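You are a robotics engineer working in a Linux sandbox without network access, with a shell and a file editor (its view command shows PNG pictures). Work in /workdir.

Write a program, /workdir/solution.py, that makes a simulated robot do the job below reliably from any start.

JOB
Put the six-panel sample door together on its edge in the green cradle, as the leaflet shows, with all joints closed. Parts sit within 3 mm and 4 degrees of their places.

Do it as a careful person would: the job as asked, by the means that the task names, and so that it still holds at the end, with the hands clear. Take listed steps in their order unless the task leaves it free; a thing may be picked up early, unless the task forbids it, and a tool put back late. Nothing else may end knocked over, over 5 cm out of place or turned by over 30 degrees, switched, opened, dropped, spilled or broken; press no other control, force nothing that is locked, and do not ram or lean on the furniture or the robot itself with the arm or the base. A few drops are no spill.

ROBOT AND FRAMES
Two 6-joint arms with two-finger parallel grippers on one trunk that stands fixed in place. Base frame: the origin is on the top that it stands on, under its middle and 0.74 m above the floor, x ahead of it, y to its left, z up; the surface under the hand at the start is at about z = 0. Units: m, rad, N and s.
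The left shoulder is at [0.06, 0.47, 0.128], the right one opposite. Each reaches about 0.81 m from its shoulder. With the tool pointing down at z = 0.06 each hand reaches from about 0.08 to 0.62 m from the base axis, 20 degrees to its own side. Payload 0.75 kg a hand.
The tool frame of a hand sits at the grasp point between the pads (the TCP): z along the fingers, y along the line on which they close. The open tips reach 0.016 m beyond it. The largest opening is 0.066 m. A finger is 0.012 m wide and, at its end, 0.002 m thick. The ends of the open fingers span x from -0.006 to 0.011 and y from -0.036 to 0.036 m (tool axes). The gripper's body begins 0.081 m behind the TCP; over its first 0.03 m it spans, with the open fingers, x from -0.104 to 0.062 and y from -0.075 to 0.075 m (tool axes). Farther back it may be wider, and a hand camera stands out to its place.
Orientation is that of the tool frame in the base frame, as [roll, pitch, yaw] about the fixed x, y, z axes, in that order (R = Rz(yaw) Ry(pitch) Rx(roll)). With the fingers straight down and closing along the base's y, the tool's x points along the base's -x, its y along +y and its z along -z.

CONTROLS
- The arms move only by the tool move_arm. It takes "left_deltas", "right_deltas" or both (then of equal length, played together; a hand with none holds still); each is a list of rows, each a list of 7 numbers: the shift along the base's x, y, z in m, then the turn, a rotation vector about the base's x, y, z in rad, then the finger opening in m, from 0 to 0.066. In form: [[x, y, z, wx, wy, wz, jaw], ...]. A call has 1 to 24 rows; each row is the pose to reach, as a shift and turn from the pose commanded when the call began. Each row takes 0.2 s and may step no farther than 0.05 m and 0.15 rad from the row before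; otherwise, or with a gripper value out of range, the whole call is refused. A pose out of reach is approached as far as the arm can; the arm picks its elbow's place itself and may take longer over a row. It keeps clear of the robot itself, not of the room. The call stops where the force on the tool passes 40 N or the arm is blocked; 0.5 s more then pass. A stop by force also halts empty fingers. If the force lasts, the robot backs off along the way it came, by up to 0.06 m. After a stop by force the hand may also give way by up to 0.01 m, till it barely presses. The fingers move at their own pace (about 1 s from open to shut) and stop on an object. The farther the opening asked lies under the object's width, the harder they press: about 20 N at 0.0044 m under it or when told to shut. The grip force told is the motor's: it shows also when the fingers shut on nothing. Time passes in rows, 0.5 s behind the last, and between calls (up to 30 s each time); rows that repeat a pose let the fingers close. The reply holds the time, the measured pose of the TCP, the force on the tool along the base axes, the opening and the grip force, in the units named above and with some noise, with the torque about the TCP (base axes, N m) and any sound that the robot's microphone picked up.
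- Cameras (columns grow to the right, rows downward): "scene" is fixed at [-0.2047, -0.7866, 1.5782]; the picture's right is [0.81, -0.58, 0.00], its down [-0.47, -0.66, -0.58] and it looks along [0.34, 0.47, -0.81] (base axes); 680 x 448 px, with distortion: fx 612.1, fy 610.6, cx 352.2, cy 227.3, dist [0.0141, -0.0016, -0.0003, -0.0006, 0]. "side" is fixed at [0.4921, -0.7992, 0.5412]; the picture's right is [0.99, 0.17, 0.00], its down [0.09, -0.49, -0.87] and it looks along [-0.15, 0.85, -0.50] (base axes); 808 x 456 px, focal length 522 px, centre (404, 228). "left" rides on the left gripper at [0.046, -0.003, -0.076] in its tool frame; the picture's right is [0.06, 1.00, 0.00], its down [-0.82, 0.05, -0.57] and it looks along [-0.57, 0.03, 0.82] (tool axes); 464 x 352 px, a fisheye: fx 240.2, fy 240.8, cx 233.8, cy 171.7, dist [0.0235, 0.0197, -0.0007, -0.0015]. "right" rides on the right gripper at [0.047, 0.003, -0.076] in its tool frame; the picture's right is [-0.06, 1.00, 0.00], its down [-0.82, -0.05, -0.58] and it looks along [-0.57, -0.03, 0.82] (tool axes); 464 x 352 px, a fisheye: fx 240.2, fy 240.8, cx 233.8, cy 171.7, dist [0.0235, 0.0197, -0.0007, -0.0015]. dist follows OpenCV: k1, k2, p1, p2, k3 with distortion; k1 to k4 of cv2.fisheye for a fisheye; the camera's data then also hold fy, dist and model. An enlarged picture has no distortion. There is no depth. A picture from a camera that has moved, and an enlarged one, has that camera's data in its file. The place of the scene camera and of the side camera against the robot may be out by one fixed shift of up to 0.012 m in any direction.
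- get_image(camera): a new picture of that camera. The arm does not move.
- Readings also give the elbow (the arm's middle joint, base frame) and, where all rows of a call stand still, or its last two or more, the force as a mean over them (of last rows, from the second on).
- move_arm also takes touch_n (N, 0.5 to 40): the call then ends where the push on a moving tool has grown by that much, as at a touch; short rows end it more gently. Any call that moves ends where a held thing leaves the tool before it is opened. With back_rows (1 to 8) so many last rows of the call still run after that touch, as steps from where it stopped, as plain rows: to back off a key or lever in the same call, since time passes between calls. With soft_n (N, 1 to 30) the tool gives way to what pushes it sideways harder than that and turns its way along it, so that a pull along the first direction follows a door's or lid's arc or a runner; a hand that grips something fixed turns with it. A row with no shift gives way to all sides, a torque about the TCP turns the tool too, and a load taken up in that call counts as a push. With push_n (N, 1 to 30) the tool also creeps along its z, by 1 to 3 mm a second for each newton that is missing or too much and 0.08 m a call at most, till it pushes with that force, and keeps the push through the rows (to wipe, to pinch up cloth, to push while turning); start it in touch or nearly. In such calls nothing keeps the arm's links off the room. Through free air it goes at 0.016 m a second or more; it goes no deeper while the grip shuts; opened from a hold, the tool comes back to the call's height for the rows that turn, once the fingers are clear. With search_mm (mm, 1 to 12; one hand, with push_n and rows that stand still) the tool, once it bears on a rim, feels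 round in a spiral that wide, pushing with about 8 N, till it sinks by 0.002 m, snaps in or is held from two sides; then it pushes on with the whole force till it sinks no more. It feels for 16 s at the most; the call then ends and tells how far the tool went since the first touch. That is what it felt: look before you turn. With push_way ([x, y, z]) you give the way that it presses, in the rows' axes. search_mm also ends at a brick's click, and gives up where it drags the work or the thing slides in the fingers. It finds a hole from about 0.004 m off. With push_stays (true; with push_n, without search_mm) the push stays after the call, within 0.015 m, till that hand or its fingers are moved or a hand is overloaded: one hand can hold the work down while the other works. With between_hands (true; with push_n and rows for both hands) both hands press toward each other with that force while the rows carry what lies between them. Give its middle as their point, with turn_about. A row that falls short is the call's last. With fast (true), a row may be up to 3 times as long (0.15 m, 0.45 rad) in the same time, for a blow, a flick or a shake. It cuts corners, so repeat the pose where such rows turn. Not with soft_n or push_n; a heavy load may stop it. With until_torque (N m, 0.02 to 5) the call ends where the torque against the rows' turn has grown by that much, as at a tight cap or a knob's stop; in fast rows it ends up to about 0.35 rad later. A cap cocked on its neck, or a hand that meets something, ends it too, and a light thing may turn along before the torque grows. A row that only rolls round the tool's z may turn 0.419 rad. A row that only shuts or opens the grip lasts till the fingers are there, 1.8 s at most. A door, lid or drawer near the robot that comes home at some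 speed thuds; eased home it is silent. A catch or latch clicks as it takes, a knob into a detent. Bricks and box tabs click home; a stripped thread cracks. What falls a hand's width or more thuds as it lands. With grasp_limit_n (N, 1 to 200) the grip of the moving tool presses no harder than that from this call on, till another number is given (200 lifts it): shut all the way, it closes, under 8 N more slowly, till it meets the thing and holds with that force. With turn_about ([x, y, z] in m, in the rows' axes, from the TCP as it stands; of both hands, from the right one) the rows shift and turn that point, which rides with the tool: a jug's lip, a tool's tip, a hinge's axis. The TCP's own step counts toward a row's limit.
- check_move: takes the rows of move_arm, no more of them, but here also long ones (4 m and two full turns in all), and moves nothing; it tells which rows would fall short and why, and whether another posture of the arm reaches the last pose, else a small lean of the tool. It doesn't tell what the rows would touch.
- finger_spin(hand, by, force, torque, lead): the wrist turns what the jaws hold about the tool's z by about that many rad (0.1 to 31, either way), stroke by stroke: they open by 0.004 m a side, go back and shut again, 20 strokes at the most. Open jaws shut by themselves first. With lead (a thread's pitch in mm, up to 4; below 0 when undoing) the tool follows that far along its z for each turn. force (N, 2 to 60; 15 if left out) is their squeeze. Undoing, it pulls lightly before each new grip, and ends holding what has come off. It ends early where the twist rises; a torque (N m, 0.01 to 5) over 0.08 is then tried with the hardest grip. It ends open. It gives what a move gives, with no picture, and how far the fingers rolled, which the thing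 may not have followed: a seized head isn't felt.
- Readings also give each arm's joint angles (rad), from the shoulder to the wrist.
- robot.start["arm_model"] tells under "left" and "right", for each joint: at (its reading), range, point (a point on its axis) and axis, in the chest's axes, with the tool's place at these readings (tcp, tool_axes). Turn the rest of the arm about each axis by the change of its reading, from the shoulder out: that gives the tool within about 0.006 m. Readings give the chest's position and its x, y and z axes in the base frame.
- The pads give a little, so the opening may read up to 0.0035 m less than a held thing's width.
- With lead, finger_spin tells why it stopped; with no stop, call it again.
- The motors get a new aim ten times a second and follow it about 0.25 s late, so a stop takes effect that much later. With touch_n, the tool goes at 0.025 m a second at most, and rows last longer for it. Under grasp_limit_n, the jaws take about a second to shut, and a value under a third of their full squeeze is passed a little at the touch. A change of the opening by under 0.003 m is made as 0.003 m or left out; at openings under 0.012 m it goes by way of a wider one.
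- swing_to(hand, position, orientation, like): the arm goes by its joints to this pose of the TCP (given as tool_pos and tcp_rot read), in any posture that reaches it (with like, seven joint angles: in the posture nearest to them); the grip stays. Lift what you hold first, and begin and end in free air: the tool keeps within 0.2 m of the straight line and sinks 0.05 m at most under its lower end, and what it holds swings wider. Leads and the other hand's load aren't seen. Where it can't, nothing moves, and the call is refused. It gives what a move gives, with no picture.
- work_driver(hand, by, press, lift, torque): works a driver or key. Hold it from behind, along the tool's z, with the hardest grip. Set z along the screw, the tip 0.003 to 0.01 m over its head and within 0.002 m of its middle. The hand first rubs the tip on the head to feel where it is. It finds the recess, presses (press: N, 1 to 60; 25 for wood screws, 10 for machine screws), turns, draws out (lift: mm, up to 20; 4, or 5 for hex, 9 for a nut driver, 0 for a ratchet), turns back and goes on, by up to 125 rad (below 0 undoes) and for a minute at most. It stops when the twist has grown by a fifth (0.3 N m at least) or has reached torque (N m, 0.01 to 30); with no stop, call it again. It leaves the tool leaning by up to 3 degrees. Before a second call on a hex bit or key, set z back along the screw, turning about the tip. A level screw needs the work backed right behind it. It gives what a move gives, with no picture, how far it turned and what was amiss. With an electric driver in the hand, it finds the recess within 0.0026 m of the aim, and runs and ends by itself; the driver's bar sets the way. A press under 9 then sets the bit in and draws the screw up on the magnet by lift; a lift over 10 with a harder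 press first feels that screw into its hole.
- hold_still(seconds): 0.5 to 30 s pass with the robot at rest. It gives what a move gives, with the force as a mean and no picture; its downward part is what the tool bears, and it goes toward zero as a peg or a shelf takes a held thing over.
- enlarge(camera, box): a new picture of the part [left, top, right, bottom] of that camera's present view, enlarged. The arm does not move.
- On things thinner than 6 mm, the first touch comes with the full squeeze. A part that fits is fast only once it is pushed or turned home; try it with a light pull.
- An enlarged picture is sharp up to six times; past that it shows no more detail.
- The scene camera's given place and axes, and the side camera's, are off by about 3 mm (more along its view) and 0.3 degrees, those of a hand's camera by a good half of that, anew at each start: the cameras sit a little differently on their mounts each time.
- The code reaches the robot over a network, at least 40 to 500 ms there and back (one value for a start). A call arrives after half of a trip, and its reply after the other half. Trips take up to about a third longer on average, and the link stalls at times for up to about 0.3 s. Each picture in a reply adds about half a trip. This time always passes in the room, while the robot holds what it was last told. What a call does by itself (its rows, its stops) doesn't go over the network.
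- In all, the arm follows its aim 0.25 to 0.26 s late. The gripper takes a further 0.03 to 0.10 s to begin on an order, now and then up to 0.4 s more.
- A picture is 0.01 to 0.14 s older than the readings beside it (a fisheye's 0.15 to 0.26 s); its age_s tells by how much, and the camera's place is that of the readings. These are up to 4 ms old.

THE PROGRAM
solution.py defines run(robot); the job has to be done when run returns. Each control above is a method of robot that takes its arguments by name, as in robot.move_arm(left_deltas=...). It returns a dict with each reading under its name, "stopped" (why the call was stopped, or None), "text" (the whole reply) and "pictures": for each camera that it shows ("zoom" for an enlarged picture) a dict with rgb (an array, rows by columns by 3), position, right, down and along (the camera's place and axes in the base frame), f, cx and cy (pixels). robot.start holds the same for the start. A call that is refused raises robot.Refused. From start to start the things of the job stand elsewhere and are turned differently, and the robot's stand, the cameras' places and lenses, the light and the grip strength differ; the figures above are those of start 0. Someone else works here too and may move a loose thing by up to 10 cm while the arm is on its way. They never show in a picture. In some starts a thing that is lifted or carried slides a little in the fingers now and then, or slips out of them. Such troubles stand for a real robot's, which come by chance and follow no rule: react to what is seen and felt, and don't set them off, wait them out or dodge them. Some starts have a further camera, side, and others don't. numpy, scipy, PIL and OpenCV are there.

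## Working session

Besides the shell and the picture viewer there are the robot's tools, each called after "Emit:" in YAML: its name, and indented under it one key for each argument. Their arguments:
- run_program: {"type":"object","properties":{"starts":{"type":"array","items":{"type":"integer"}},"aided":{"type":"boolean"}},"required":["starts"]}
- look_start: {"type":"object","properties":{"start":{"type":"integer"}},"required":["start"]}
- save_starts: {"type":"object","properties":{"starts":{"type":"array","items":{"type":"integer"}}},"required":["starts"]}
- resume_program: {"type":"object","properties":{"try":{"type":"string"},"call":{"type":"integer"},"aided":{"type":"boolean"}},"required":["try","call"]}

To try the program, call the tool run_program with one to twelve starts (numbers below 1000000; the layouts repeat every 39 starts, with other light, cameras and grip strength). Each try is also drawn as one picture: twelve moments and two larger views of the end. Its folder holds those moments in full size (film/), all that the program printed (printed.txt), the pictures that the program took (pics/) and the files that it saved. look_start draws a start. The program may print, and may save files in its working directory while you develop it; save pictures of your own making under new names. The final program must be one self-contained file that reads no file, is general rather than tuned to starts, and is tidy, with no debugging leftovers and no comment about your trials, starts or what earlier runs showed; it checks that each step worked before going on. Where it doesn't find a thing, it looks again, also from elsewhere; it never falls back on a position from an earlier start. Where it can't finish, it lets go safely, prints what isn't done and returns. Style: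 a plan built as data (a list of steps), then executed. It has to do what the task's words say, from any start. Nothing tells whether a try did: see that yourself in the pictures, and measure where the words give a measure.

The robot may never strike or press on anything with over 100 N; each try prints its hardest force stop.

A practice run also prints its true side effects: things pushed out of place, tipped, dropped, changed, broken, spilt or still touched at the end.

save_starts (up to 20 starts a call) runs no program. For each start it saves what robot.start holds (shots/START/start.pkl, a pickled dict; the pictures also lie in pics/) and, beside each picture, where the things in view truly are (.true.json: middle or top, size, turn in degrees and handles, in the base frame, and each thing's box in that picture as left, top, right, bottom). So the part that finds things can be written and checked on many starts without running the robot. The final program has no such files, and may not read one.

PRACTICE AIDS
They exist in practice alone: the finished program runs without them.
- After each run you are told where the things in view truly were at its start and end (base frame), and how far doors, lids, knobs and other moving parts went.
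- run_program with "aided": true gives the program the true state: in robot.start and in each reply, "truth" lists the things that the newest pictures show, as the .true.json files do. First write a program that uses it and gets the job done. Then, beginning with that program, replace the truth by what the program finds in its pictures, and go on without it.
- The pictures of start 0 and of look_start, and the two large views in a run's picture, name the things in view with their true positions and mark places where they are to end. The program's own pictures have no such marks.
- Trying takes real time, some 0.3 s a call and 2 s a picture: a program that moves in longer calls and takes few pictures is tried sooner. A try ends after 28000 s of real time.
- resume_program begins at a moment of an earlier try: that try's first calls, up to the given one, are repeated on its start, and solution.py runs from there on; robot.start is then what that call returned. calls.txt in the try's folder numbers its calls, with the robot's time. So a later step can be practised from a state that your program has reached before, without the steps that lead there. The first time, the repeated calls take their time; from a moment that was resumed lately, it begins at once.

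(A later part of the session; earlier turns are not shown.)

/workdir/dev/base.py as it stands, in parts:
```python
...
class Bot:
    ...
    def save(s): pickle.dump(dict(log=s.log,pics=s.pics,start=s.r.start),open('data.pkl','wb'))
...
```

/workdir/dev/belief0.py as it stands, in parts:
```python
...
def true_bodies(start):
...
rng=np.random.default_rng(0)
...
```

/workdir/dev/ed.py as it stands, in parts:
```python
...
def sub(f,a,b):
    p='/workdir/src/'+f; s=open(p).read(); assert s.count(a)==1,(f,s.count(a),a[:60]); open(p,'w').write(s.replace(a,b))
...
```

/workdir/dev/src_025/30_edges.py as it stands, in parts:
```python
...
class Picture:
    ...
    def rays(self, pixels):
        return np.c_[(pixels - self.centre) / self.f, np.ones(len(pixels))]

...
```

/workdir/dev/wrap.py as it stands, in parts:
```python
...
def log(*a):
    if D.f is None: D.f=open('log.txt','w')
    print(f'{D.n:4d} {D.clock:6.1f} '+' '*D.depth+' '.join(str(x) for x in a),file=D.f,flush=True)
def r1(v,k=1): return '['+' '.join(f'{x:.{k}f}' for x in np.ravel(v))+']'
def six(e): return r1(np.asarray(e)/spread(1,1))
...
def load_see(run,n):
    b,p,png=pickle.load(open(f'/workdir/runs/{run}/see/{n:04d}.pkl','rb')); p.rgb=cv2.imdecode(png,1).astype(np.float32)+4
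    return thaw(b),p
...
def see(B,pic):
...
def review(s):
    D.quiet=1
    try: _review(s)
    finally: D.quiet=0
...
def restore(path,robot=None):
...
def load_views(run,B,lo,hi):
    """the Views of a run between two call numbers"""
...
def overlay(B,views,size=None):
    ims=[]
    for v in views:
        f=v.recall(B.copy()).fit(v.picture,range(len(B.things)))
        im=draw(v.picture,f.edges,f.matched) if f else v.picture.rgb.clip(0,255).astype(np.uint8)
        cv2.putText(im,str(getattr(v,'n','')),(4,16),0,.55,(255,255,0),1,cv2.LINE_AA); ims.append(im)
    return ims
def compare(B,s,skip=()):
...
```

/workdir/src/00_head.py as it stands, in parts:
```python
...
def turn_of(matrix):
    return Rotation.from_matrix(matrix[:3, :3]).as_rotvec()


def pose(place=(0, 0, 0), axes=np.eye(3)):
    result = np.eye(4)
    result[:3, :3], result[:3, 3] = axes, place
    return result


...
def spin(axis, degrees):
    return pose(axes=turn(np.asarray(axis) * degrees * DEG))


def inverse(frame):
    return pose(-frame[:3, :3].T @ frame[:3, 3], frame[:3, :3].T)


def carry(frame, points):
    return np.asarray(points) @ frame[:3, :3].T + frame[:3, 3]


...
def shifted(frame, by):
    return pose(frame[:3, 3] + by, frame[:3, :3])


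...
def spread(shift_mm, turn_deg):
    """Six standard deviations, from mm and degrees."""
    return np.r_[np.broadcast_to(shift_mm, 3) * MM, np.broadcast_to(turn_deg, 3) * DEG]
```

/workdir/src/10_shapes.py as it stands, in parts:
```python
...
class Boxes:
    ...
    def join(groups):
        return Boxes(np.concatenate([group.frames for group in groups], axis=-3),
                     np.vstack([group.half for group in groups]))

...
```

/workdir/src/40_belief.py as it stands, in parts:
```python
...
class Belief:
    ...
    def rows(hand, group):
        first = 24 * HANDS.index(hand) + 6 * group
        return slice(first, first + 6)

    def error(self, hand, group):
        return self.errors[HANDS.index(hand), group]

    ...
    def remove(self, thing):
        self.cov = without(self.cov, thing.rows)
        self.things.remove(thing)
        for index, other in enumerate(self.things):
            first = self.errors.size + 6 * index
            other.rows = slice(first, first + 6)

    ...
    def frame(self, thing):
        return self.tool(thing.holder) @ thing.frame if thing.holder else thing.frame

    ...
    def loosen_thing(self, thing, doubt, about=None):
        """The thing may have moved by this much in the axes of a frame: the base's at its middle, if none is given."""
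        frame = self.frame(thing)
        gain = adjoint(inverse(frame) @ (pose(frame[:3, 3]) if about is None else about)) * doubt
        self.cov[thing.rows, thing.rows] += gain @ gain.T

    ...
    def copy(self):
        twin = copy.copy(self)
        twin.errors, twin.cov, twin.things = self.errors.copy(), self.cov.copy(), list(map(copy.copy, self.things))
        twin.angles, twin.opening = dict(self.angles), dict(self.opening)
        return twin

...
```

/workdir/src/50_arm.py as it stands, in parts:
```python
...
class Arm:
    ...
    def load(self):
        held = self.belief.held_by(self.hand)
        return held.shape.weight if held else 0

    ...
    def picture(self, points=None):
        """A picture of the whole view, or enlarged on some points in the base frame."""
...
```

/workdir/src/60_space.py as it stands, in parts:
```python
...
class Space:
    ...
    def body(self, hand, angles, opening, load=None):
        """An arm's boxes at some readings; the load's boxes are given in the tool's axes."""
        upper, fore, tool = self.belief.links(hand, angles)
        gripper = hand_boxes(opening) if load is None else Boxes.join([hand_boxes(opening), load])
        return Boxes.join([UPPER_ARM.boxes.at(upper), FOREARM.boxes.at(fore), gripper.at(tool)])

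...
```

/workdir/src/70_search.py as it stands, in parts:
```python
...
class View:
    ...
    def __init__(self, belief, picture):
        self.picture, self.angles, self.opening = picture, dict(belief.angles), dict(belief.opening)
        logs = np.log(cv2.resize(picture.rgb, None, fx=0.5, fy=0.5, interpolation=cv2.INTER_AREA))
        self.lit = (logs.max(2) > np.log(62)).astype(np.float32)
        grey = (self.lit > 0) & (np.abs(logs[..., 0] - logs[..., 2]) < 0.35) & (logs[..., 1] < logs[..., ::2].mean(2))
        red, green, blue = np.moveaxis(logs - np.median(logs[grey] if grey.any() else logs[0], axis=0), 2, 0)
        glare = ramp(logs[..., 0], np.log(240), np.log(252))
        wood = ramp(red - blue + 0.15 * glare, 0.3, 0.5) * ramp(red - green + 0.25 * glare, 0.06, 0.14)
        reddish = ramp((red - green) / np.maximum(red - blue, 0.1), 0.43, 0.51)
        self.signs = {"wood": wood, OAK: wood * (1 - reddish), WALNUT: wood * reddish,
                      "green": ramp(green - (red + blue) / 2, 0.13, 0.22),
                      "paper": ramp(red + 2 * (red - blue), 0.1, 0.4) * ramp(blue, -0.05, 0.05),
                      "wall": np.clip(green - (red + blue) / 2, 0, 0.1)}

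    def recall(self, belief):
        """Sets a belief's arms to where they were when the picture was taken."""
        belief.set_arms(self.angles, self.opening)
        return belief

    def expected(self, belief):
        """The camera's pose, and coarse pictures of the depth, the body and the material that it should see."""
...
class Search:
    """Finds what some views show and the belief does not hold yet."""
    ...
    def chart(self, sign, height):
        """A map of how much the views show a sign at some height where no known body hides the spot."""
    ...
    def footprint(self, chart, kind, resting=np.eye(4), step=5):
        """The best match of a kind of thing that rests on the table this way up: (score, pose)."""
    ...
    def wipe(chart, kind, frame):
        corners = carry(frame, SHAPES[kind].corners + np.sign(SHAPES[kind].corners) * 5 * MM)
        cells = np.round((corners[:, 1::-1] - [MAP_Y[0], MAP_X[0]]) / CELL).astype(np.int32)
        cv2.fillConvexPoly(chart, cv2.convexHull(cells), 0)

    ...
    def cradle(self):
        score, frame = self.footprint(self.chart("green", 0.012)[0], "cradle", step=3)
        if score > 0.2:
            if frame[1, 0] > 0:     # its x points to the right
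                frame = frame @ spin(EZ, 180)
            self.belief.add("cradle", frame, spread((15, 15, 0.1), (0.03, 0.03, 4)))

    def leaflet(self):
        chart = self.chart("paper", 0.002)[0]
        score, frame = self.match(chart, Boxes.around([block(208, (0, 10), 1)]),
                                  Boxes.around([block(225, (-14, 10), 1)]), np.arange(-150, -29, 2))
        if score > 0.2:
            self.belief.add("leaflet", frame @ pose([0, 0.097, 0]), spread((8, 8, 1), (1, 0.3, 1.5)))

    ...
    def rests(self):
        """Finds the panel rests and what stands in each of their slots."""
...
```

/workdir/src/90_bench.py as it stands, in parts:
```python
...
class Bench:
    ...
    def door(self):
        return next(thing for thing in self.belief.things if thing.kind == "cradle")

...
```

```bash
cd /workdir; cat dev/t_survey.py; cat dev/driver.py; cat dev/ov.py
```

```text
import sys; sys.path.insert(0,'/workdir/dev')
from wrap import *
for run in sys.argv[1:]:
    s=int(run.split('start')[1]); job=restore(f'/workdir/runs/{run}/ck/0.pkl'); B=job.belief; t0=time.time()
    lines=open(f'/workdir/runs/{run}/log.txt').read().splitlines()
    n1=next((int(l.split()[0]) for l in lines if 'examine' in l),30); n2=next(int(l.split()[0]) for l in lines if 'find_groove' in l or 'TROUBLE' in l)
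    views=load_views(run,B,0,n2); S=Search(B,[v for v in views if v.n<=n1])
    S.fixtures(); S.walls(); t1=time.time(); S.laid_out('stile','rail'); t2=time.time()
    a=B.lacking(); sp=Outlines(B,S.views,OAK).spots(); t3=time.time()
    S.views+=[v for v in views if v.n>n1][:12]; S.review(); S.laid_out('stile','rail','muntin')
    print(run,len(views),f'{t1-t0:.0f} {t2-t1:.0f} {t3-t2:.0f} {time.time()-t3:.0f}s',a,'spots',[r1(p*1e3,0) for p in sp],'lack',B.lacking(),compare(B,s),flush=True)
import sys; sys.path.insert(0,'/workdir/dev')
from wrap import *
def run(robot):
    job,tag=begin(robot); tag=[int(x) for x in (tag or '0').rstrip('x').split('_')]
    cfg=eval(open('/workdir/dev/drops.txt').read()); D.rng=np.random.default_rng([cfg['seed'],int(abs(robot.start['left_tool_pos'][0])*1e4),int(abs(robot.start['right_tool_pos'][1])*1e4)])
    D.drops=[s.name for s,p in zip(PLAN,cfg['p']) if D.rng.random()<p]
    try:
        if len(tag)>1:
            D.step=PLAN[tag[0]]
            try: door.relocate(job,D.step,job.belief.things[tag[1]])
            except Trouble as e: log('CAUGHT',e)
        for i in range(tag[0],min(15,tag[0]+int(open('/workdir/dev/steps.txt').read()))):
            checkpoint(job,i); D.step=PLAN[i]; log('STEP',i,PLAN[i].name); carry_out(job,PLAN[i])
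        if len(job.placed)==15: checkpoint(job,15); print('doubtful',door.check_door(job))
    except Exception as e:
        log(traceback.format_exc()); print('ERR',getattr(D,'step',None) and D.step.name,repr(e)[:200]); checkpoint(job,f'{len(job.placed)}_fail'.replace('_fail','x'))
    try: clear_away(job)
    except Exception as e: log(traceback.format_exc()); print('ERR clearing',repr(e)[:200])
    print('calls',D.n,'real',round(time.time()-D.t0),'cpu',round(time.process_time()))
import sys,glob; sys.path.insert(0,'/workdir/dev')
from PIL import Image
d=sys.argv[1]; ns=eval(sys.argv[2]); cols=int(sys.argv[3]) if len(sys.argv)>3 else 4; sz=int(sys.argv[4]) if len(sys.argv)>4 else 400
d=glob.glob(f'/workdir/runs/{d}')[-1]
import os
ims=[Image.open(f).resize((sz,sz),Image.LANCZOS) for n in ns if os.path.exists(f:=f'{d}/ov/{n:04d}.jpg')]
S=Image.new('RGB',(sz*cols,sz*((len(ims)+cols-1)//cols)))
for k,m in enumerate(ims): S.paste(m,((k%cols)*sz,(k//cols)*sz))
S.save('/tmp/m.png')
```

```bash
cd /workdir; cat > /tmp/a.py <<'E'
import sys; sys.path.insert(0,'/workdir/dev')
from wrap import *
B,p=load_see('031_start37',151)
print(compare(B,37))
for t in B.things: print(t.kind,r1(t.frame[:3,3]*1e3,0),r1(t.frame[:3,0],2),r1(t.frame[:3,2],2), r1(np.sqrt(np.diag(B.cov)[t.rows])/spread(1,1)))
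for k,T in true_bodies(37): print('T',k,r1(T[:3,3]*1e3,0),r1(T[:3,0],2))
E
python /tmp/a.py; python dev/t_survey.py 031_start37 031_start38; python dev/ov.py 031_start37 '[151,160,171,176,191,199]' 3 400
```

```text
n16 gauge -3+0j -0.6 worst [0.7 2.4 1.6 0.5 2.5 1.2] BAD large panel[250 -330][1 -2 -6 3 2 1] large panel[205 -314][1 -1 -5 -0 -0 0] middle rail[341 437][-0 -3 -0 0 -0 -0] end rail[299 290][-0 -3 0 -0 -0 -0] short muntin[552 460][-1 -3 -0 -0 -0 -1] long muntin[620 325][-2 -3 0 0 -0 0] stile[325 43][0 24 -0 -0 -0 0] end rail[317 508][1 -3 0 0 -0 -0]
cradle [405 19 0] [0.01 -1.00 -0.00] [0.00 -0.00 1.00] [0.8 0.9 0.1 0.0 0.0 0.1]
leaflet [678 22 9] [0.01 -1.00 0.00] [-0.02 0.00 1.00] [1.2 0.9 0.3 0.2 0.1 0.1]
rest [451 -340 -0] [-0.02 1.00 0.00] [0.00 -0.00 1.00] [0.8 1.5 0.1 0.1 0.1 0.2]
small panel [499 -340 42] [-0.04 1.00 -0.00] [0.01 0.00 1.00] [0.9 1.5 0.2 0.3 0.2 0.3]
large panel [451 -341 41] [-0.03 1.00 0.01] [0.04 -0.01 1.00] [0.9 1.5 0.2 0.2 0.2 0.2]
large panel [404 -341 42] [-0.02 1.00 0.01] [0.02 -0.01 1.00] [0.8 1.5 0.2 0.2 0.2 0.2]
rest [212 -316 0] [0.33 0.94 0.00] [0.01 -0.01 1.00] [0.8 1.5 0.1 0.1 0.1 0.2]
large panel [258 -333 36] [0.32 0.95 0.04] [0.04 -0.06 1.00] [0.8 1.5 0.2 0.2 0.2 0.2]
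large panel [212 -317 37] [0.33 0.94 -0.00] [-0.01 0.00 1.00] [0.8 1.5 0.2 0.2 0.2 0.2]
small panel [167 -300 43] [0.35 0.94 0.01] [-0.01 -0.01 1.00] [0.8 1.5 0.2 0.4 0.2 0.3]
middle rail [394 362 10] [0.27 0.96 -0.00] [-0.96 0.27 -0.00] [0.8 0.1 0.9 0.1 0.1 0.1]
middle rail [339 434 10] [-0.04 1.00 0.00] [-1.00 -0.04 -0.00] [0.8 0.1 1.0 0.1 0.1 0.1]
end rail [299 287 10] [0.01 1.00 -0.00] [-1.00 0.01 -0.00] [0.8 0.1 0.8 0.1 0.1 0.1]
short muntin [549 458 12] [0.69 0.73 -0.00] [-0.00 0.00 1.00] [0.8 1.2 0.1 0.1 0.1 0.4]
long muntin [456 270 12] [1.00 -0.01 -0.00] [0.00 0.00 1.00] [0.8 0.8 0.1 0.1 0.1 0.2]
long muntin [618 325 12] [-0.51 0.86 0.00] [-0.00 -0.01 1.00] [1.1 0.8 0.1 0.1 0.1 0.2]
stile [327 67 10] [-0.00 -1.00 0.00] [-1.00 0.00 -0.00] [0.8 0.2 0.8 0.3 0.1 0.1]
end rail [315 504 10] [0.22 0.97 0.01] [0.97 -0.22 0.00] [0.8 0.2 1.1 0.1 0.2 0.3]
middle rail [216 135 9] [-1.00 -0.09 0.01] [-0.09 1.00 -0.00] [0.8 0.3 0.8 0.3 0.2 0.6]
end rail [223 67 5] [0.99 0.09 -0.07] [0.09 -1.00 -0.03] [0.9 0.7 4.1 0.9 0.3 1.1]
T stile [226 2 10] [0.09 -1.00 0.00]
T stile [325 43 10] [-0.02 -1.00 0.00]
T end rail [299 290 10] [-0.02 -1.00 0.00]
T middle rail [341 437 10] [0.03 -1.00 0.00]
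T middle rail [394 364 10] [-0.28 -0.96 0.00]
T end rail [317 508 10] [-0.22 -0.97 0.00]
T long muntin [456 271 12] [1.00 -0.02 0.00]
T short muntin [552 460 12] [-0.68 -0.73 0.00]
T long muntin [620 325 12] [-0.50 0.87 0.00]
T large panel [250 -330 42] [-0.34 -0.94 0.00]
T small panel [160 -298 42] [-0.34 -0.94 0.00]
T large panel [205 -314 42] [-0.34 -0.94 0.00]
T large panel [445 -341 42] [0.02 -1.00 0.00]
T small panel [493 -340 42] [0.02 -1.00 0.00]
T large panel [397 -341 42] [0.02 -1.00 0.00]
T rest [205 -314 0] [-0.34 -0.94 0.00]
T rest [445 -341 0] [0.02 -1.00 0.00]
031_start37 70 8 10 1 9s ['stile', 'end rail', 'long muntin', 'short muntin'] spots ['[323 44 10]', '[311 491 24]', '[608 323 21]', '[459 269 10]', '[216 177 14]', '[538 453 26]'] lack ['stile', 'end rail'] n14 gauge -2+1j -0.4 worst [1.4 2.2 1.7 0.7 2.1 0.8] BAD large panel[445 -341][-0 1 -1 0 3 -1] large panel[250 -330][0 0 -2 2 4 0]
031_start38 27 7 9 1 7s ['rest', 'long muntin', 'short muntin', 'large panel'] spots ['[469 546 20]', '[459 411 17]', '[445 -320 10]', '[567 435 22]', '[492 -309 50]', '[392 503 80]'] lack ['rest', 'large panel', 'small panel'] n13 gauge 10-3j -0.4 worst [1.4 2.0 1.3 0.5 2.1 0.8] BAD large panel[329 -294][4 7 -1 5 -5 -2] long muntin[487 553][-0 -3 -0 0 -0 -0]
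```

View /tmp/m.png

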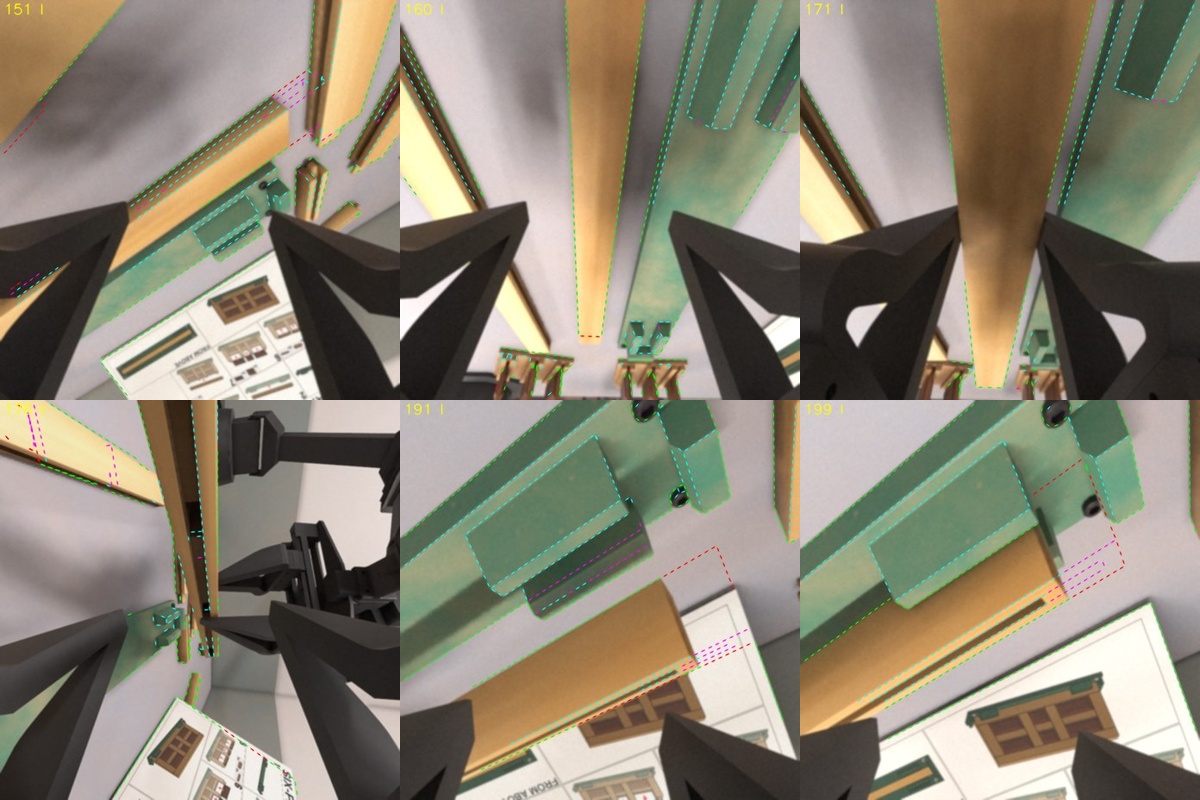

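```bash
cd /workdir; cat > dev/t_chart.py <<'E'
import sys; sys.path.insert(0,'/workdir/dev')
from wrap import *
ims=[]
for run in sys.argv[1:]:
    s=int(run.split('start')[1]); job=restore(f'/workdir/runs/{run}/ck/0.pkl'); B=job.belief
    views=load_views(run,B,0,30); S=Search(B,views); print(len(views))
    S.cradle(); S.review(); S.leaflet(); S.review()
    ch,w=S.chart('wood',0.011)
    im=np.dstack([ch,ch,ch*.6+.4*(w<.05)])*255; im=cv2.resize(im.clip(0,255).astype(np.uint8),None,fx=2,fy=2)
    for k,T in true_bodies(s):
        c=carry(T,SHAPES[k].corners); cv2.polylines(im,[cv2.convexHull(np.round((c[:,1::-1]-[MAP_Y[0],MAP_X[0]])/CELL*2).astype(np.int32))],True,(255,0,0),1)
    ims.append(im[::-1,::-1][40:])
    c2=ch.copy()
    for i in range(3):
        sc,f=S.footprint(c2,'rest'); S.wipe(c2,'rest',f); print('rest',round(sc,2),r1(f[:3,3]*1e3,0))
    for i in range(3):
        sc,f=S.footprint(c2,'stile',FLAT[0],2); S.wipe(c2,'stile',f); print('stile',round(sc,2),r1(f[:3,3]*1e3,0))
Image.fromarray(np.vstack(ims)).save('/tmp/m.png')
E
python dev/t_chart.py 031_start37 031_start38
```

```text
14
rest 0.67 [447 -340 0]
rest 0.65 [204 -316 0]
rest 0.5 [324 479 0]
stile 0.85 [324 41 10]
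stile 0.47 [363 281 10]
stile 0.38 [477 338 10]
14
rest 0.73 [510 -334 0]
rest 0.53 [282 -307 0]
rest 0.5 [267 473 0]
stile 0.85 [306 14 10]
stile 0.81 [237 20 10]
stile 0.35 [348 365 10]
```

View /tmp/m.png

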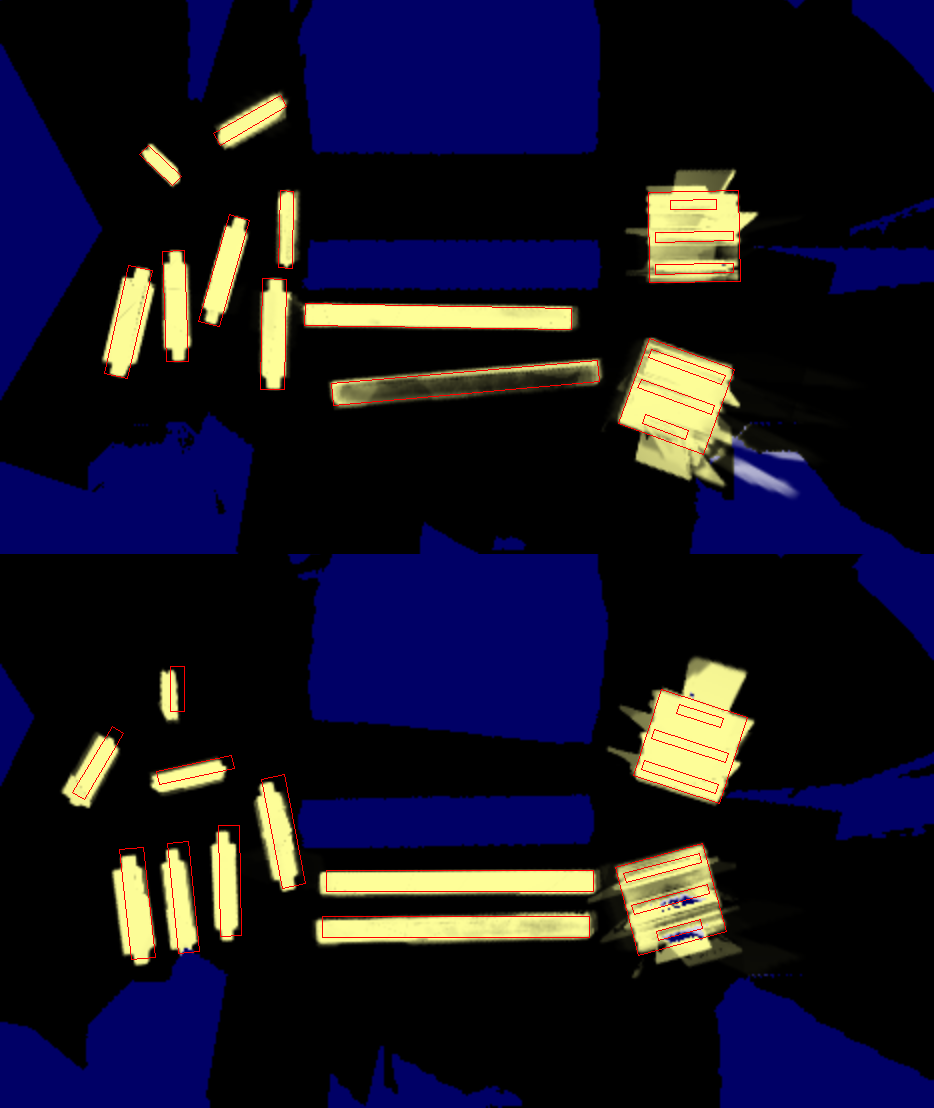

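```bash
cd /workdir; cat > /tmp/a.py <<'E'
import sys; sys.path.insert(0,'/workdir/dev')
from wrap import *
ims=[]
for run,idx in (('031_start37',(1,2,9)),('031_start38',(9,10,13))):
    job=restore(f'/workdir/runs/{run}/ck/0.pkl'); B=job.belief
    views=load_views(run,B,0,30)
    for i in idx:
        v=views[i]; ims.append(cv2.resize(v.picture.rgb.clip(0,255).astype(np.uint8),(400,400)))
    for i in idx:
        v=views[i]; ims.append(cv2.resize((np.dstack([v.signs[OAK]+v.signs[WALNUT],v.signs[OAK],1-v.lit])*255).clip(0,255).astype(np.uint8),(400,400)))
im=np.vstack([np.hstack(ims[k:k+3]) for k in range(0,12,3)])
Image.fromarray(cv2.resize(im,None,fx=.75,fy=.75,interpolation=cv2.INTER_AREA)).save('/tmp/m.png')
E
python /tmp/a.py
```

```text
(no output)
```

View /tmp/m.png

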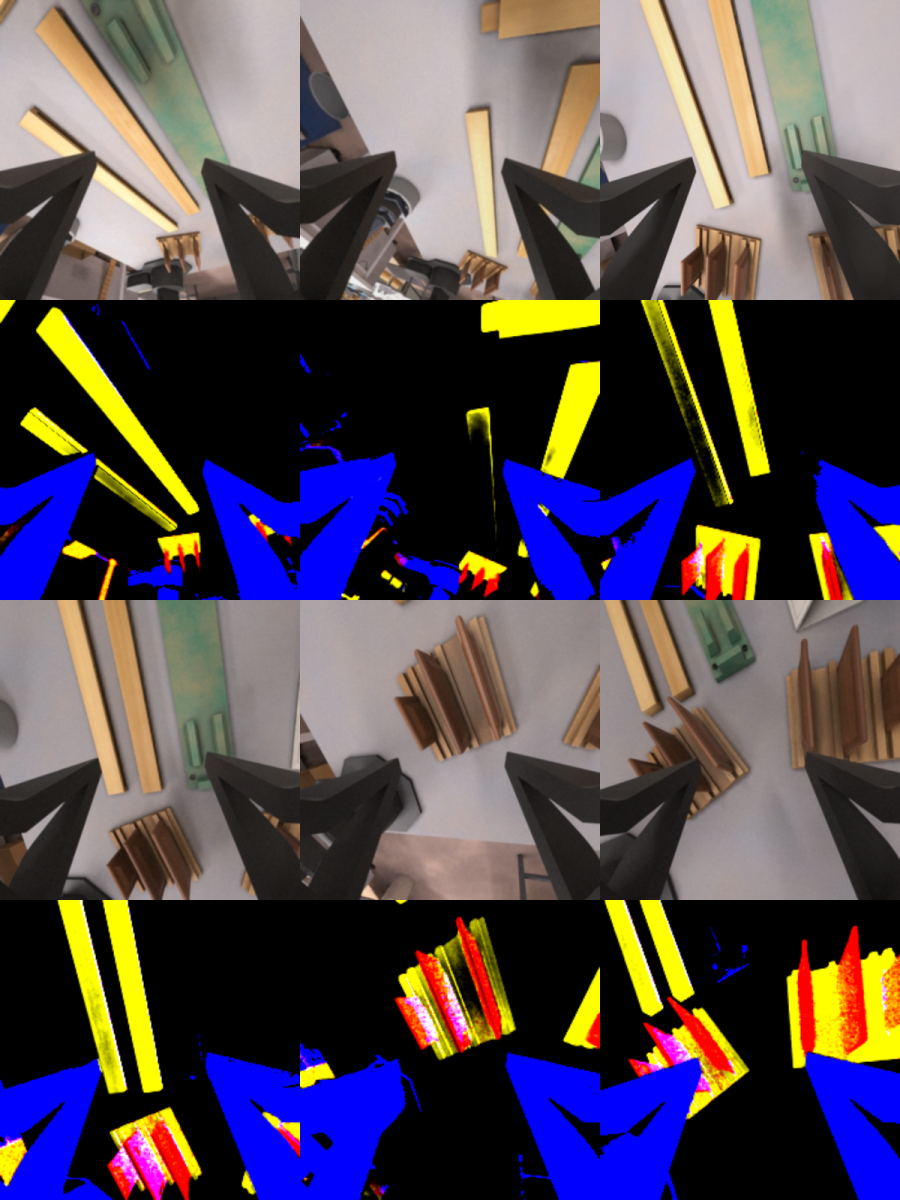

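```bash
cd /workdir; ls runs/031_start37 | head -20; grep -n "def true_bodies" -A16 dev/belief0.py; ls runs | awk -F_ '{print $1}' | uniq -c | tr '\n' ' '; du -sh runs; df -h /workdir | tail -1; ls shots | wc -l
```

```text
calls.txt
ck
film
film.png
log.txt
ov
pics
printed.txt
rec.pkl
see
solution.py
8:def true_bodies(start):
9-    out=[]
10-    for t in json.load(open('/workdir/dev/truth0.json'))[str(start%39)]:
11-        k=KIND.get(t['name'],t['name'])
12-        if k in('rest','leaflet'): continue
13-        T=pose(t['centre'])@spin(EZ,t['yaw'])
14-        if t['tilt']==90: T=T@spin(EX,-90)
15-        if 'panel' in k: T[2,3]=0.0423
16-        out.append([k,T])
17-    L=[T for k,T in out if k=='large panel']; S=[T for k,T in out if k=='small panel']
18-    for s in S:
19-        m=min(L,key=lambda T:np.linalg.norm(T[:3,3]-s[:3,3])); out.append(['rest',shifted(m,[0,0,-m[2,3]])])
20-    return out
21-def read_tool(st,h): return pose(st[h+'_tool_pos'],Rotation.from_euler('xyz',st[h+'_tcp_rot']).as_matrix())
22-def hand_bodies(tool,w):
23-    return [(FINGER,tool@pose([0,w/2,0])),(FINGER,tool@pose([0,-w/2,0],np.diag([1.,-1,1])))]
24-def draw(pic,edges,matched,shift=None,scale=1):
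      1 002       1 004       1 005       1 006       1 007       3 008      12 009       1 010       2 011       4 012       4 013       1 014       1 015       3 016       1 017       4 018       1 019       1 020       3 021       1 022       6 023       2 024      12 025       1 026       1 027       1 028       1 029       1 030       8 031 7.7G	runs
/dev/vda        252G  9.7G   72G  12% /
39
```

```bash
cd /workdir; cat > dev/t_colour.py <<'E'
import sys; sys.path.insert(0,'/workdir/dev')
from wrap import *
runs={}
for d in sorted(glob.glob('/workdir/runs/0[123]*_start*')):
    r=os.path.basename(d)
    if os.path.exists(d+'/ck/0.pkl') and os.path.exists(d+'/see') and r>='021': runs[int(r.split('start')[1])]=r
print(runs)
out={}; rng=np.random.default_rng(0)
for s,run in runs.items():
  try:
    n0=int(sorted(os.listdir(f'/workdir/runs/{run}/see'))[0][:4]); B,_=load_see(run,n0)
    if s==37:
        for t in B.things[-2:][::-1]: B.remove(t)
        B.add('stile',pose([.232,.001,.01])@spin(EZ,-85.4)@spin(EX,-90),spread(3,2))
        t=[t for t in B.things if t.kind=='stile'][0]; t.frame=shifted(t.frame,[0,-.024,0]); B.loosen_thing(t,spread(3,1))
    views=load_views(run,B,0,min(n0-3,55)); rows=[]
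    for v in views: v.recall(B).see(v.picture)
    for v in views:
        b=v.recall(B.copy()); b.see(v.picture); cam,depth,body,mat=v.expected(b)
        logs=np.log(cv2.resize(v.picture.rgb,None,fx=.5,fy=.5,interpolation=cv2.INTER_AREA))
        grey=(v.lit>0)&(np.abs(logs[...,0]-logs[...,2])<.35)&(logs[...,1]<logs[...,::2].mean(2)); med=np.median(logs[grey],axis=0)
        L=cv2.resize(logs,depth.shape[::-1],interpolation=cv2.INTER_NEAREST); top=np.percentile(logs[...,0],99.5)
        px=np.stack(np.meshgrid(*[np.arange(z//COARSE) for z in v.picture.size]),2)*COARSE+1.5
        P=cam[:3,3]+(v.picture.rays(px.reshape(-1,2))@cam[:3,:3].T).reshape(*depth.shape,3)*np.minimum(depth,9)[...,None]
        on=(P[...,0]>.1)&(P[...,0]<.72)&(np.abs(P[...,1])<.56)
        kind=np.array([t.kind=='rest' for t in b.things]+[False]*30)[body.astype(int)]
        for m in (TABLE,OAK,WALNUT,GREEN,PAPER):
            k=cv2.erode(((mat==m)&on).astype(np.uint8),np.ones((3,3) if m else (7,7)))>0; idx=np.argwhere(k)
            idx=idx[rng.random(len(idx))<(.03 if m in (TABLE,PAPER) else .3)]
            for i,j in idx: rows.append([m+7*kind[i,j],*L[i,j],*med,top])
    out[s]=np.array(rows,np.float32); print(s,len(views),len(rows),flush=True,end='; ')
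  except Exception as e: print(s,'ERR',repr(e)[:80],end='; ')
pickle.dump(out,open('/tmp/col.pkl','wb'))
E
time python dev/t_colour.py
```

```text
{0: '021_start0', 13: '021_start13', 3: '021_start3', 10: '023_start10', 11: '023_start11', 14: '023_start14', 4: '025_start4', 7: '023_start7', 9: '025_start9', 17: '025_start17', 19: '025_start19', 20: '025_start20', 24: '025_start24', 25: '025_start25', 26: '025_start26', 28: '025_start28', 29: '025_start29', 30: '025_start30', 31: '031_start31', 32: '031_start32', 34: '031_start34', 35: '031_start35', 36: '031_start36', 37: '031_start37', 38: '031_start38', 39: '031_start39'}
0 20 10242; 13 17 9868; 3 19 10157; 10 20 11402; 11 16 10616; 14 17 10265; 4 20 11678; 7 18 9777; 9 22 12609; 17 17 9269; 19 20 10452; 20 18 10765; 24 18 10492; 25 20 10910; 26 18 10291; 28 19 11616; 29 18 11011; 30 20 11080; 31 21 11422; 32 21 11090; 34 21 11227; 35 21 12380; 36 21 12124; 37 26 15876; 38 24 11976; 39 20 10381; 
real	1m14.152s
user	1m13.659s
sys	0m0.275s
```

```bash
cd /workdir; cat > /tmp/a.py <<'E'
import pickle,numpy as np,cv2
from PIL import Image
o=pickle.load(open('/tmp/col.pkl','rb')); A=np.vstack(list(o.values())); m=A[:,0]; L=A[:,1:4]-A[:,4:7]; lit=A[:,1:4].max(1)>np.log(62)
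r,g,b=L.T
cols={0:(160,160,160),1:(255,220,0),8:(255,130,0),2:(255,0,0),3:(0,255,0),5:(80,120,255)}
def plot(x,y,xr,yr,sel,name):
    im=np.zeros((450,450,3),np.float32)
    for k,c in cols.items():
        s=(m==k)&sel&lit; H=np.histogram2d(y[s],x[s],225,[yr,xr])[0][::-1]; H=cv2.resize(np.log1p(H),(450,450),interpolation=cv2.INTER_NEAREST)
        im+=np.minimum(H/3,1)[...,None]*c*.7
    im=im.clip(0,255).astype(np.uint8)
    for v in np.arange(-2,2,.1):
        X=int((v-xr[0])/(xr[1]-xr[0])*450); Y=int(450-(v-yr[0])/(yr[1]-yr[0])*450)
        if 0<=X<450: im[-5:,X]=255; cv2.putText(im,f'{v:.1f}',(X-8,440),0,.28,(255,255,255))
        if 0<=Y<450: im[Y,:5]=255; cv2.putText(im,f'{v:.1f}',(6,Y+3),0,.28,(255,255,255))
    cv2.putText(im,name,(150,14),0,.5,(255,255,255)); return im
T=np.ones(len(m),bool)
Image.fromarray(np.hstack([plot(r-b,r-g,(-.4,1.1),(-.3,.6),T,'r-g over r-b'),plot(r,r-g,(-1,.8),(-.3,.6),r-b>.15,'r-g over r (r-b>.15)'),plot(r,r-b,(-1,.8),(-.3,1.1),T,'r-b over r')])).save('/tmp/m.png')
print({s:(int(np.exp(np.median(a[:,4]))),int(np.exp(a[:,1].max()))) for s,a in o.items()})
E
python /tmp/a.py
```

```text
{0: (162, 258), 13: (157, 258), 3: (172, 258), 10: (187, 258), 11: (152, 258), 14: (162, 256), 4: (151, 258), 7: (155, 258), 9: (166, 258), 17: (174, 258), 19: (177, 258), 20: (170, 258), 24: (151, 258), 25: (155, 258), 26: (189, 258), 28: (149, 258), 29: (168, 259), 30: (162, 258), 31: (159, 258), 32: (160, 258), 34: (144, 256), 35: (154, 258), 36: (158, 258), 37: (186, 258), 38: (151, 258), 39: (140, 258)}
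```

View /tmp/m.png

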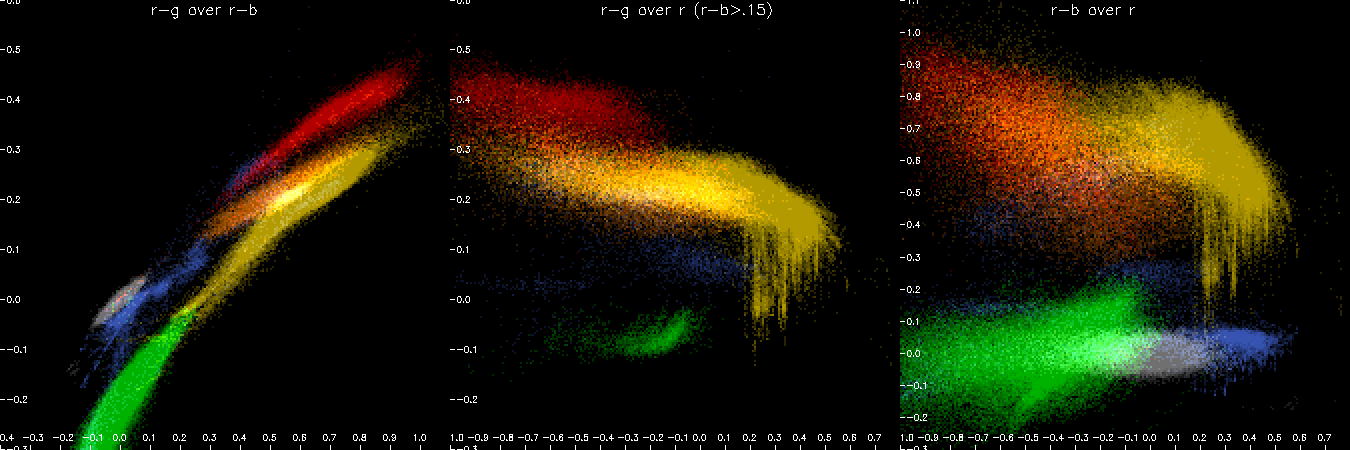

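```bash
cd /workdir; cat > /tmp/a.py <<'E'
import pickle,numpy as np
o=pickle.load(open('/tmp/col.pkl','rb'))
ramp=lambda v,a,b: np.clip((v-a)/(b-a),0,1)
def old(A):
    r,g,b=(A[:,1:4]-A[:,4:7]).T; gl=ramp(A[:,1],np.log(240),np.log(252)); return ramp(r-b+.15*gl,.3,.5)*ramp(r-g+.25*gl,.06,.14)
def new(A):
    r,g,b=(A[:,1:4]-A[:,4:7]).T; gl=ramp(A[:,1],np.log(200),np.log(225)); return ramp(r-b+.1*gl,.22,.36)*ramp(r-g+.2*gl,.03,.1)
for f in (old,new):
    for k,name in ((0,'table'),(1,'oak'),(8,'rest'),(2,'walnut'),(3,'green'),(5,'paper')):
        v=np.array([f(A)[(A[:,0]==k)&(A[:,1:4].max(1)>np.log(62))].mean() for A in o.values()]); print(f.__name__,name,np.round([v.min(),np.median(v),v.max()],3))
E
python /tmp/a.py
python - <<'E'
import sys; sys.path.insert(0,'/workdir/dev')
from ed import *
sub('/workdir/src/70_search.py','''        glare = ramp(logs[..., 0], np.log(240), np.log(252))
        wood = ramp(red - blue + 0.15 * glare, 0.3, 0.5) * ramp(red - green + 0.25 * glare, 0.06, 0.14)
''','''        glare = ramp(logs[..., 0], np.log(200), np.log(225))        # washes the red out first
        wood = ramp(red - blue + 0.1 * glare, 0.22, 0.36) * ramp(red - green + 0.2 * glare, 0.03, 0.1)
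''')
E
cat dev/ed.py | head -20; python dev/t_survey.py 031_start37 031_start38
```

```text
old table [0.    0.    0.001]
old oak [0.874 0.993 0.998]
old rest [0.677 0.874 0.974]
old walnut [0.933 0.986 0.995]
old green [0. 0. 0.]
old paper [0.067 0.106 0.151]
new table [0.    0.    0.001]
new oak [0.969 1.    1.   ]
new rest [0.933 0.994 1.   ]
new walnut [0.956 0.999 1.   ]
new green [0. 0. 0.]
new paper [0.099 0.142 0.186]
import re
def sub(f,a,b):
    p='/workdir/src/'+f; s=open(p).read(); assert s.count(a)==1,(f,s.count(a),a[:60]); open(p,'w').write(s.replace(a,b))
def between(f,a,b,new):
    """replaces from a up to (not including) b"""
    p='/workdir/src/'+f; s=open(p).read(); assert s.count(a)==1,(f,s.count(a),a); i=s.index(a); j=s.index(b,i+1) if b else len(s); open(p,'w').write(s[:i]+new+s[j:])
031_start37 70 8 10 1 9s ['stile', 'end rail', 'long muntin', 'short muntin'] spots ['[323 44 10]', '[311 491 24]', '[608 323 21]', '[459 269 10]', '[216 177 14]', '[538 453 26]'] lack ['stile', 'end rail'] n14 gauge -2+1j -0.4 worst [1.4 2.2 1.7 0.7 2.1 0.8] BAD large panel[445 -341][-0 1 -1 0 3 -1] large panel[250 -330][0 0 -2 2 4 0]
031_start38 27 7 10 1 7s ['rest', 'long muntin', 'short muntin', 'large panel'] spots ['[469 546 20]', '[459 411 17]', '[445 -320 10]', '[567 435 22]', '[492 -309 50]', '[392 503 80]'] lack ['rest', 'large panel', 'small panel'] n13 gauge 10-3j -0.4 worst [1.4 2.0 1.3 0.5 2.1 0.8] BAD large panel[329 -294][4 7 -1 5 -5 -2] long muntin[487 553][-0 -3 -0 0 -0 -0]Traceback (most recent call last):
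  File "<stdin>", line 3, in <module>
  File "/workdir/dev/ed.py", line 3, in sub
    p='/workdir/src/'+f; s=open(p).read(); assert s.count(a)==1,(f,s.count(a),a[:60]); open(p,'w').write(s.replace(a,b))
                           ~~~~^^^
FileNotFoundError: [Errno 2] No such file or directory: '/workdir/src//workdir/src/70_search.py'
```

```bash
cd /workdir; python - <<'E'
import sys; sys.path.insert(0,'/workdir/dev')
from ed import *
sub('70_search.py','''        glare = ramp(logs[..., 0], np.log(240), np.log(252))
        wood = ramp(red - blue + 0.15 * glare, 0.3, 0.5) * ramp(red - green + 0.25 * glare, 0.06, 0.14)
''','''        glare = ramp(logs[..., 0], np.log(200), np.log(225))        # washes the red out first
        wood = ramp(red - blue + 0.1 * glare, 0.22, 0.36) * ramp(red - green + 0.2 * glare, 0.03, 0.1)
''')
E
python dev/t_survey.py 031_start37 031_start38
cat > /tmp/a.py <<'E'
import sys; sys.path.insert(0,'/workdir/dev')
from wrap import *
run=sys.argv[1]; s=int(run.split('start')[1]); job=restore(f'/workdir/runs/{run}/ck/0.pkl'); B=job.belief
views=load_views(run,B,0,30); S=Search(B,views)
S.cradle(); S.review(); S.leaflet(); S.review()
_w=Search.weigh
def weigh(self,g,v):
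    m,r=_w(self,g,v); print(g.kind,r1(g.frame[:3,3]*1e3,0),r1(g.frame[:3,0],2),[p[0] for p in g.panels],f'{m:.0f}',r1(r.frame[:3,3]*1e3,0),r1(r.frame[:3,0],2)); return m,r
Search.weigh=weigh
S.rests(); print([t.kind for t in B.things])
b=B.copy()
for v in views:
    sup=v.recall(b).see(v.picture); print(v.n,' '.join(f'{t.kind[:5]}:{x*10:.0f}' for t,x in sup.items() if t.kind not in('cradle','leaflet')))
print(compare(b,s))
for k,T in true_bodies(s):
    if k=='rest': print(r1(T[:3,3]*1e3,0),r1(T[:3,0],2))
E
python /tmp/a.py 031_start38
```

```text
031_start37 70 7 10 1 7s ['long muntin', 'short muntin'] spots ['[609 324 22]', '[460 271 13]', '[540 454 25]', '[415 323 80]', '[602 110 50]', '[603 133 50]'] lack [] n17 gauge -1+1j -0.4 worst [1.3 2.1 1.1 1.0 1.5 0.8] BAD large panel[445 -341][0 1 -1 0 3 -1] large panel[250 -330][0 1 -2 2 3 0]
031_start38 27 7 9 1 6s ['long muntin', 'short muntin', 'large panel', 'small panel'] spots ['[472 543 20]', '[461 409 16]', '[569 432 21]', '[394 501 80]', '[558 104 49]', '[564 130 58]'] lack ['large panel', 'small panel'] n14 gauge 8-2j -0.4 worst [1.9 2.1 1.3 0.9 2.2 0.5] BAD large panel[329 -294][5 7 1 1 -6 -0] long muntin[487 553][-0 -3 -0 0 -0 -0]
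rest [510 -337 0] [0.34 0.94 0.00] ['l', 'l', 's'] 74 [510 -336 -0] [0.30 0.95 -0.00]
rest [510 -337 0] [0.34 0.94 0.00] ['l', 's', 'l'] 57 [510 -336 -0] [0.30 0.95 0.00]
rest [510 -337 0] [0.34 0.94 0.00] ['s', 'l', 'l'] 113 [510 -336 -0] [0.30 0.95 -0.00]
rest [510 -337 0] [-0.94 0.34 0.00] ['l', 'l', 's'] -54 [511 -336 0] [-0.95 0.31 0.00]
rest [510 -337 0] [-0.94 0.34 0.00] ['l', 's', 'l'] -54 [511 -336 -0] [-0.95 0.31 0.00]
rest [510 -337 0] [-0.94 0.34 0.00] ['s', 'l', 'l'] -50 [510 -336 0] [-0.95 0.30 0.00]
rest [282 -307 0] [0.97 0.26 0.00] ['l', 'l', 's'] -31 [282 -308 -0] [0.96 0.27 0.00]
rest [282 -307 0] [0.97 0.26 0.00] ['l', 's', 'l'] -38 [282 -309 -0] [0.96 0.28 0.00]
rest [282 -307 0] [0.97 0.26 0.00] ['s', 'l', 'l'] -35 [281 -306 -0] [0.96 0.27 0.00]
rest [282 -307 0] [-0.26 0.97 0.00] ['l', 'l', 's'] 93 [281 -307 -0] [-0.28 0.96 -0.00]
rest [282 -307 0] [-0.26 0.97 0.00] ['l', 's', 'l'] 59 [283 -306 -0] [-0.27 0.96 -0.00]
rest [282 -307 0] [-0.26 0.97 0.00] ['s', 'l', 'l'] 53 [283 -306 -0] [-0.28 0.96 -0.00]
['cradle', 'leaflet', 'rest', 'small panel', 'large panel', 'large panel', 'rest', 'large panel', 'large panel', 'small panel']
3 
5 rest:9 large:9 small:9
7 rest:9
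9 
11 
13 
15 
17 
20 
22 rest:9 large:9 large:9 small:9
24 rest:8 large:6 large:9 small:9
26 rest:2 small:2 large:4 large:6 rest:8
28 
30 rest:6 large:6 large:6 rest:9 large:8 large:8
n8 gauge -2-0j -1.6 worst [0.0 0.0 0.0 0.0 0.0 0.0] BAD rest[512 -335][7 -2 -1 1 0 -1] small panel[557 -350][14 -3 -0 -0 -1 -1] large panel[512 -335][5 -3 0 -2 -12 0] large panel[466 -320][9 5 1 3 5 -1] rest[282 -306][-9 -0 -0 -0 0 -1] large panel[329 -294][-7 2 -1 -0 1 -1] large panel[282 -306][-8 -1 -1 -1 1 -1] small panel[236 -319][-10 2 -1 -0 0 -1]
[282 -306 0] [0.26 -0.97 0.00]
[512 -335 0] [-0.31 -0.95 0.00]
```

```bash
cd /workdir; cat > /tmp/a.py <<'E'
import sys; sys.path.insert(0,'/workdir/dev')
from wrap import *
for d in sorted(glob.glob('/workdir/runs/0[23]*_start*/ck/14.pkl'))[-14:]:
    job=restore(d); B=job.belief; t=next(t for t in B.things if t.kind=='leaflet'); F=inverse(job.door.frame)@t.frame
    print(d.split('/')[3],r1(F[:3,3]*1e3,1),r1(turn_of(F)/DEG),r1(job.door.frame[:3,3]*1e3,0))
job=restore('/workdir/runs/031_start38/ck/0.pkl'); B=job.belief
views=load_views('031_start38',B,0,30); S=Search(B,views)
S.cradle(); S.review(); S.leaflet(); S.review(); S.rests()
for h in HANDS: print(h,r1(B.error(h,0)/DEG),six(B.error(h,1)),r1(np.sqrt(np.diag(B.cov))[B.rows(h,0)]/DEG))
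B2=restore('/workdir/runs/031_start38/ck/11.pkl').belief
for h in HANDS: print(h,r1(B2.error(h,0)/DEG),six(B2.error(h,1)))
ims=overlay(B,[v for v in views if v.n in (3,15,20,26,28,30)])
Image.fromarray(np.vstack([np.hstack([cv2.resize(i,(420,420)) for i in ims[k:k+3]]) for k in (0,3)])).save('/tmp/m.png')
E
python /tmp/a.py; python -c "
import json; d=json.load(open('/workdir/dev/truth0.json'))['38']
print([t for t in d if 'leaf' in t['name'] or 'cradle' in t['name']])"; ls shots/38; grep -i -B1 -A12 'leaflet' shots/38/pics/*scene*.true.json | tr -d ' \n' | head -c 900
```

```text
023_start7 [-0.6 273.6 7.9] [0.8 0.2 0.2] [401 25 -0]
025_start17 [-21.0 238.0 1.0] [-1.9 -0.2 -2.4] [394 25 0]
025_start19 [0.1 272.8 8.3] [0.9 0.1 0.2] [352 -31 -0]
025_start20 [30.5 242.5 8.2] [1.4 0.1 -1.3] [402 -25 0]
025_start24 [0.2 272.8 6.9] [0.2 0.1 0.0] [402 20 0]
025_start25 [0.2 273.4 8.7] [1.4 0.3 0.2] [405 -29 -0]
025_start26 [1.7 228.3 5.3] [-0.1 -0.2 7.5] [398 24 0]
025_start28 [4.8 269.2 8.0] [1.1 0.2 0.3] [406 20 0]
030_start4 [4.2 242.1 7.3] [1.1 -0.2 1.6] [401 18 -0]
031_start31 [-24.8 272.5 5.7] [-0.5 0.0 0.0] [402 19 0]
031_start32 [63.5 198.5 5.2] [-0.6 -0.1 8.8] [406 17 0]
031_start35 [-41.0 239.6 14.1] [4.9 -0.3 -6.6] [393 13 0]
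031_start36 [3.1 270.0 8.6] [1.4 0.1 0.6] [347 -36 -0]
031_start39 [-0.5 273.8 7.8] [0.9 0.2 0.2] [398 23 0]
left [-0.5 -0.3 0.5 4.0 2.8 -4.5] [1.4 0.9 -5.8 0.2 -0.4 -0.0] [0.5 0.4 0.3 0.1 0.2 0.3]
right [0.2 -1.0 0.2 0.1 -0.1 -0.3] [-0.5 -1.8 -6.3 -0.8 -0.2 0.0] [0.5 0.5 0.5 0.3 0.4 0.5]
left [-0.2 0.0 0.5 4.0 2.4 -4.4] [-2.8 -4.4 0.3 0.1 -0.3 -0.0]
right [1.2 -0.3 0.2 -0.2 -0.7 0.2] [4.5 -0.4 -0.2 0.0 0.2 0.1]
[]
pics
start.pkl
```

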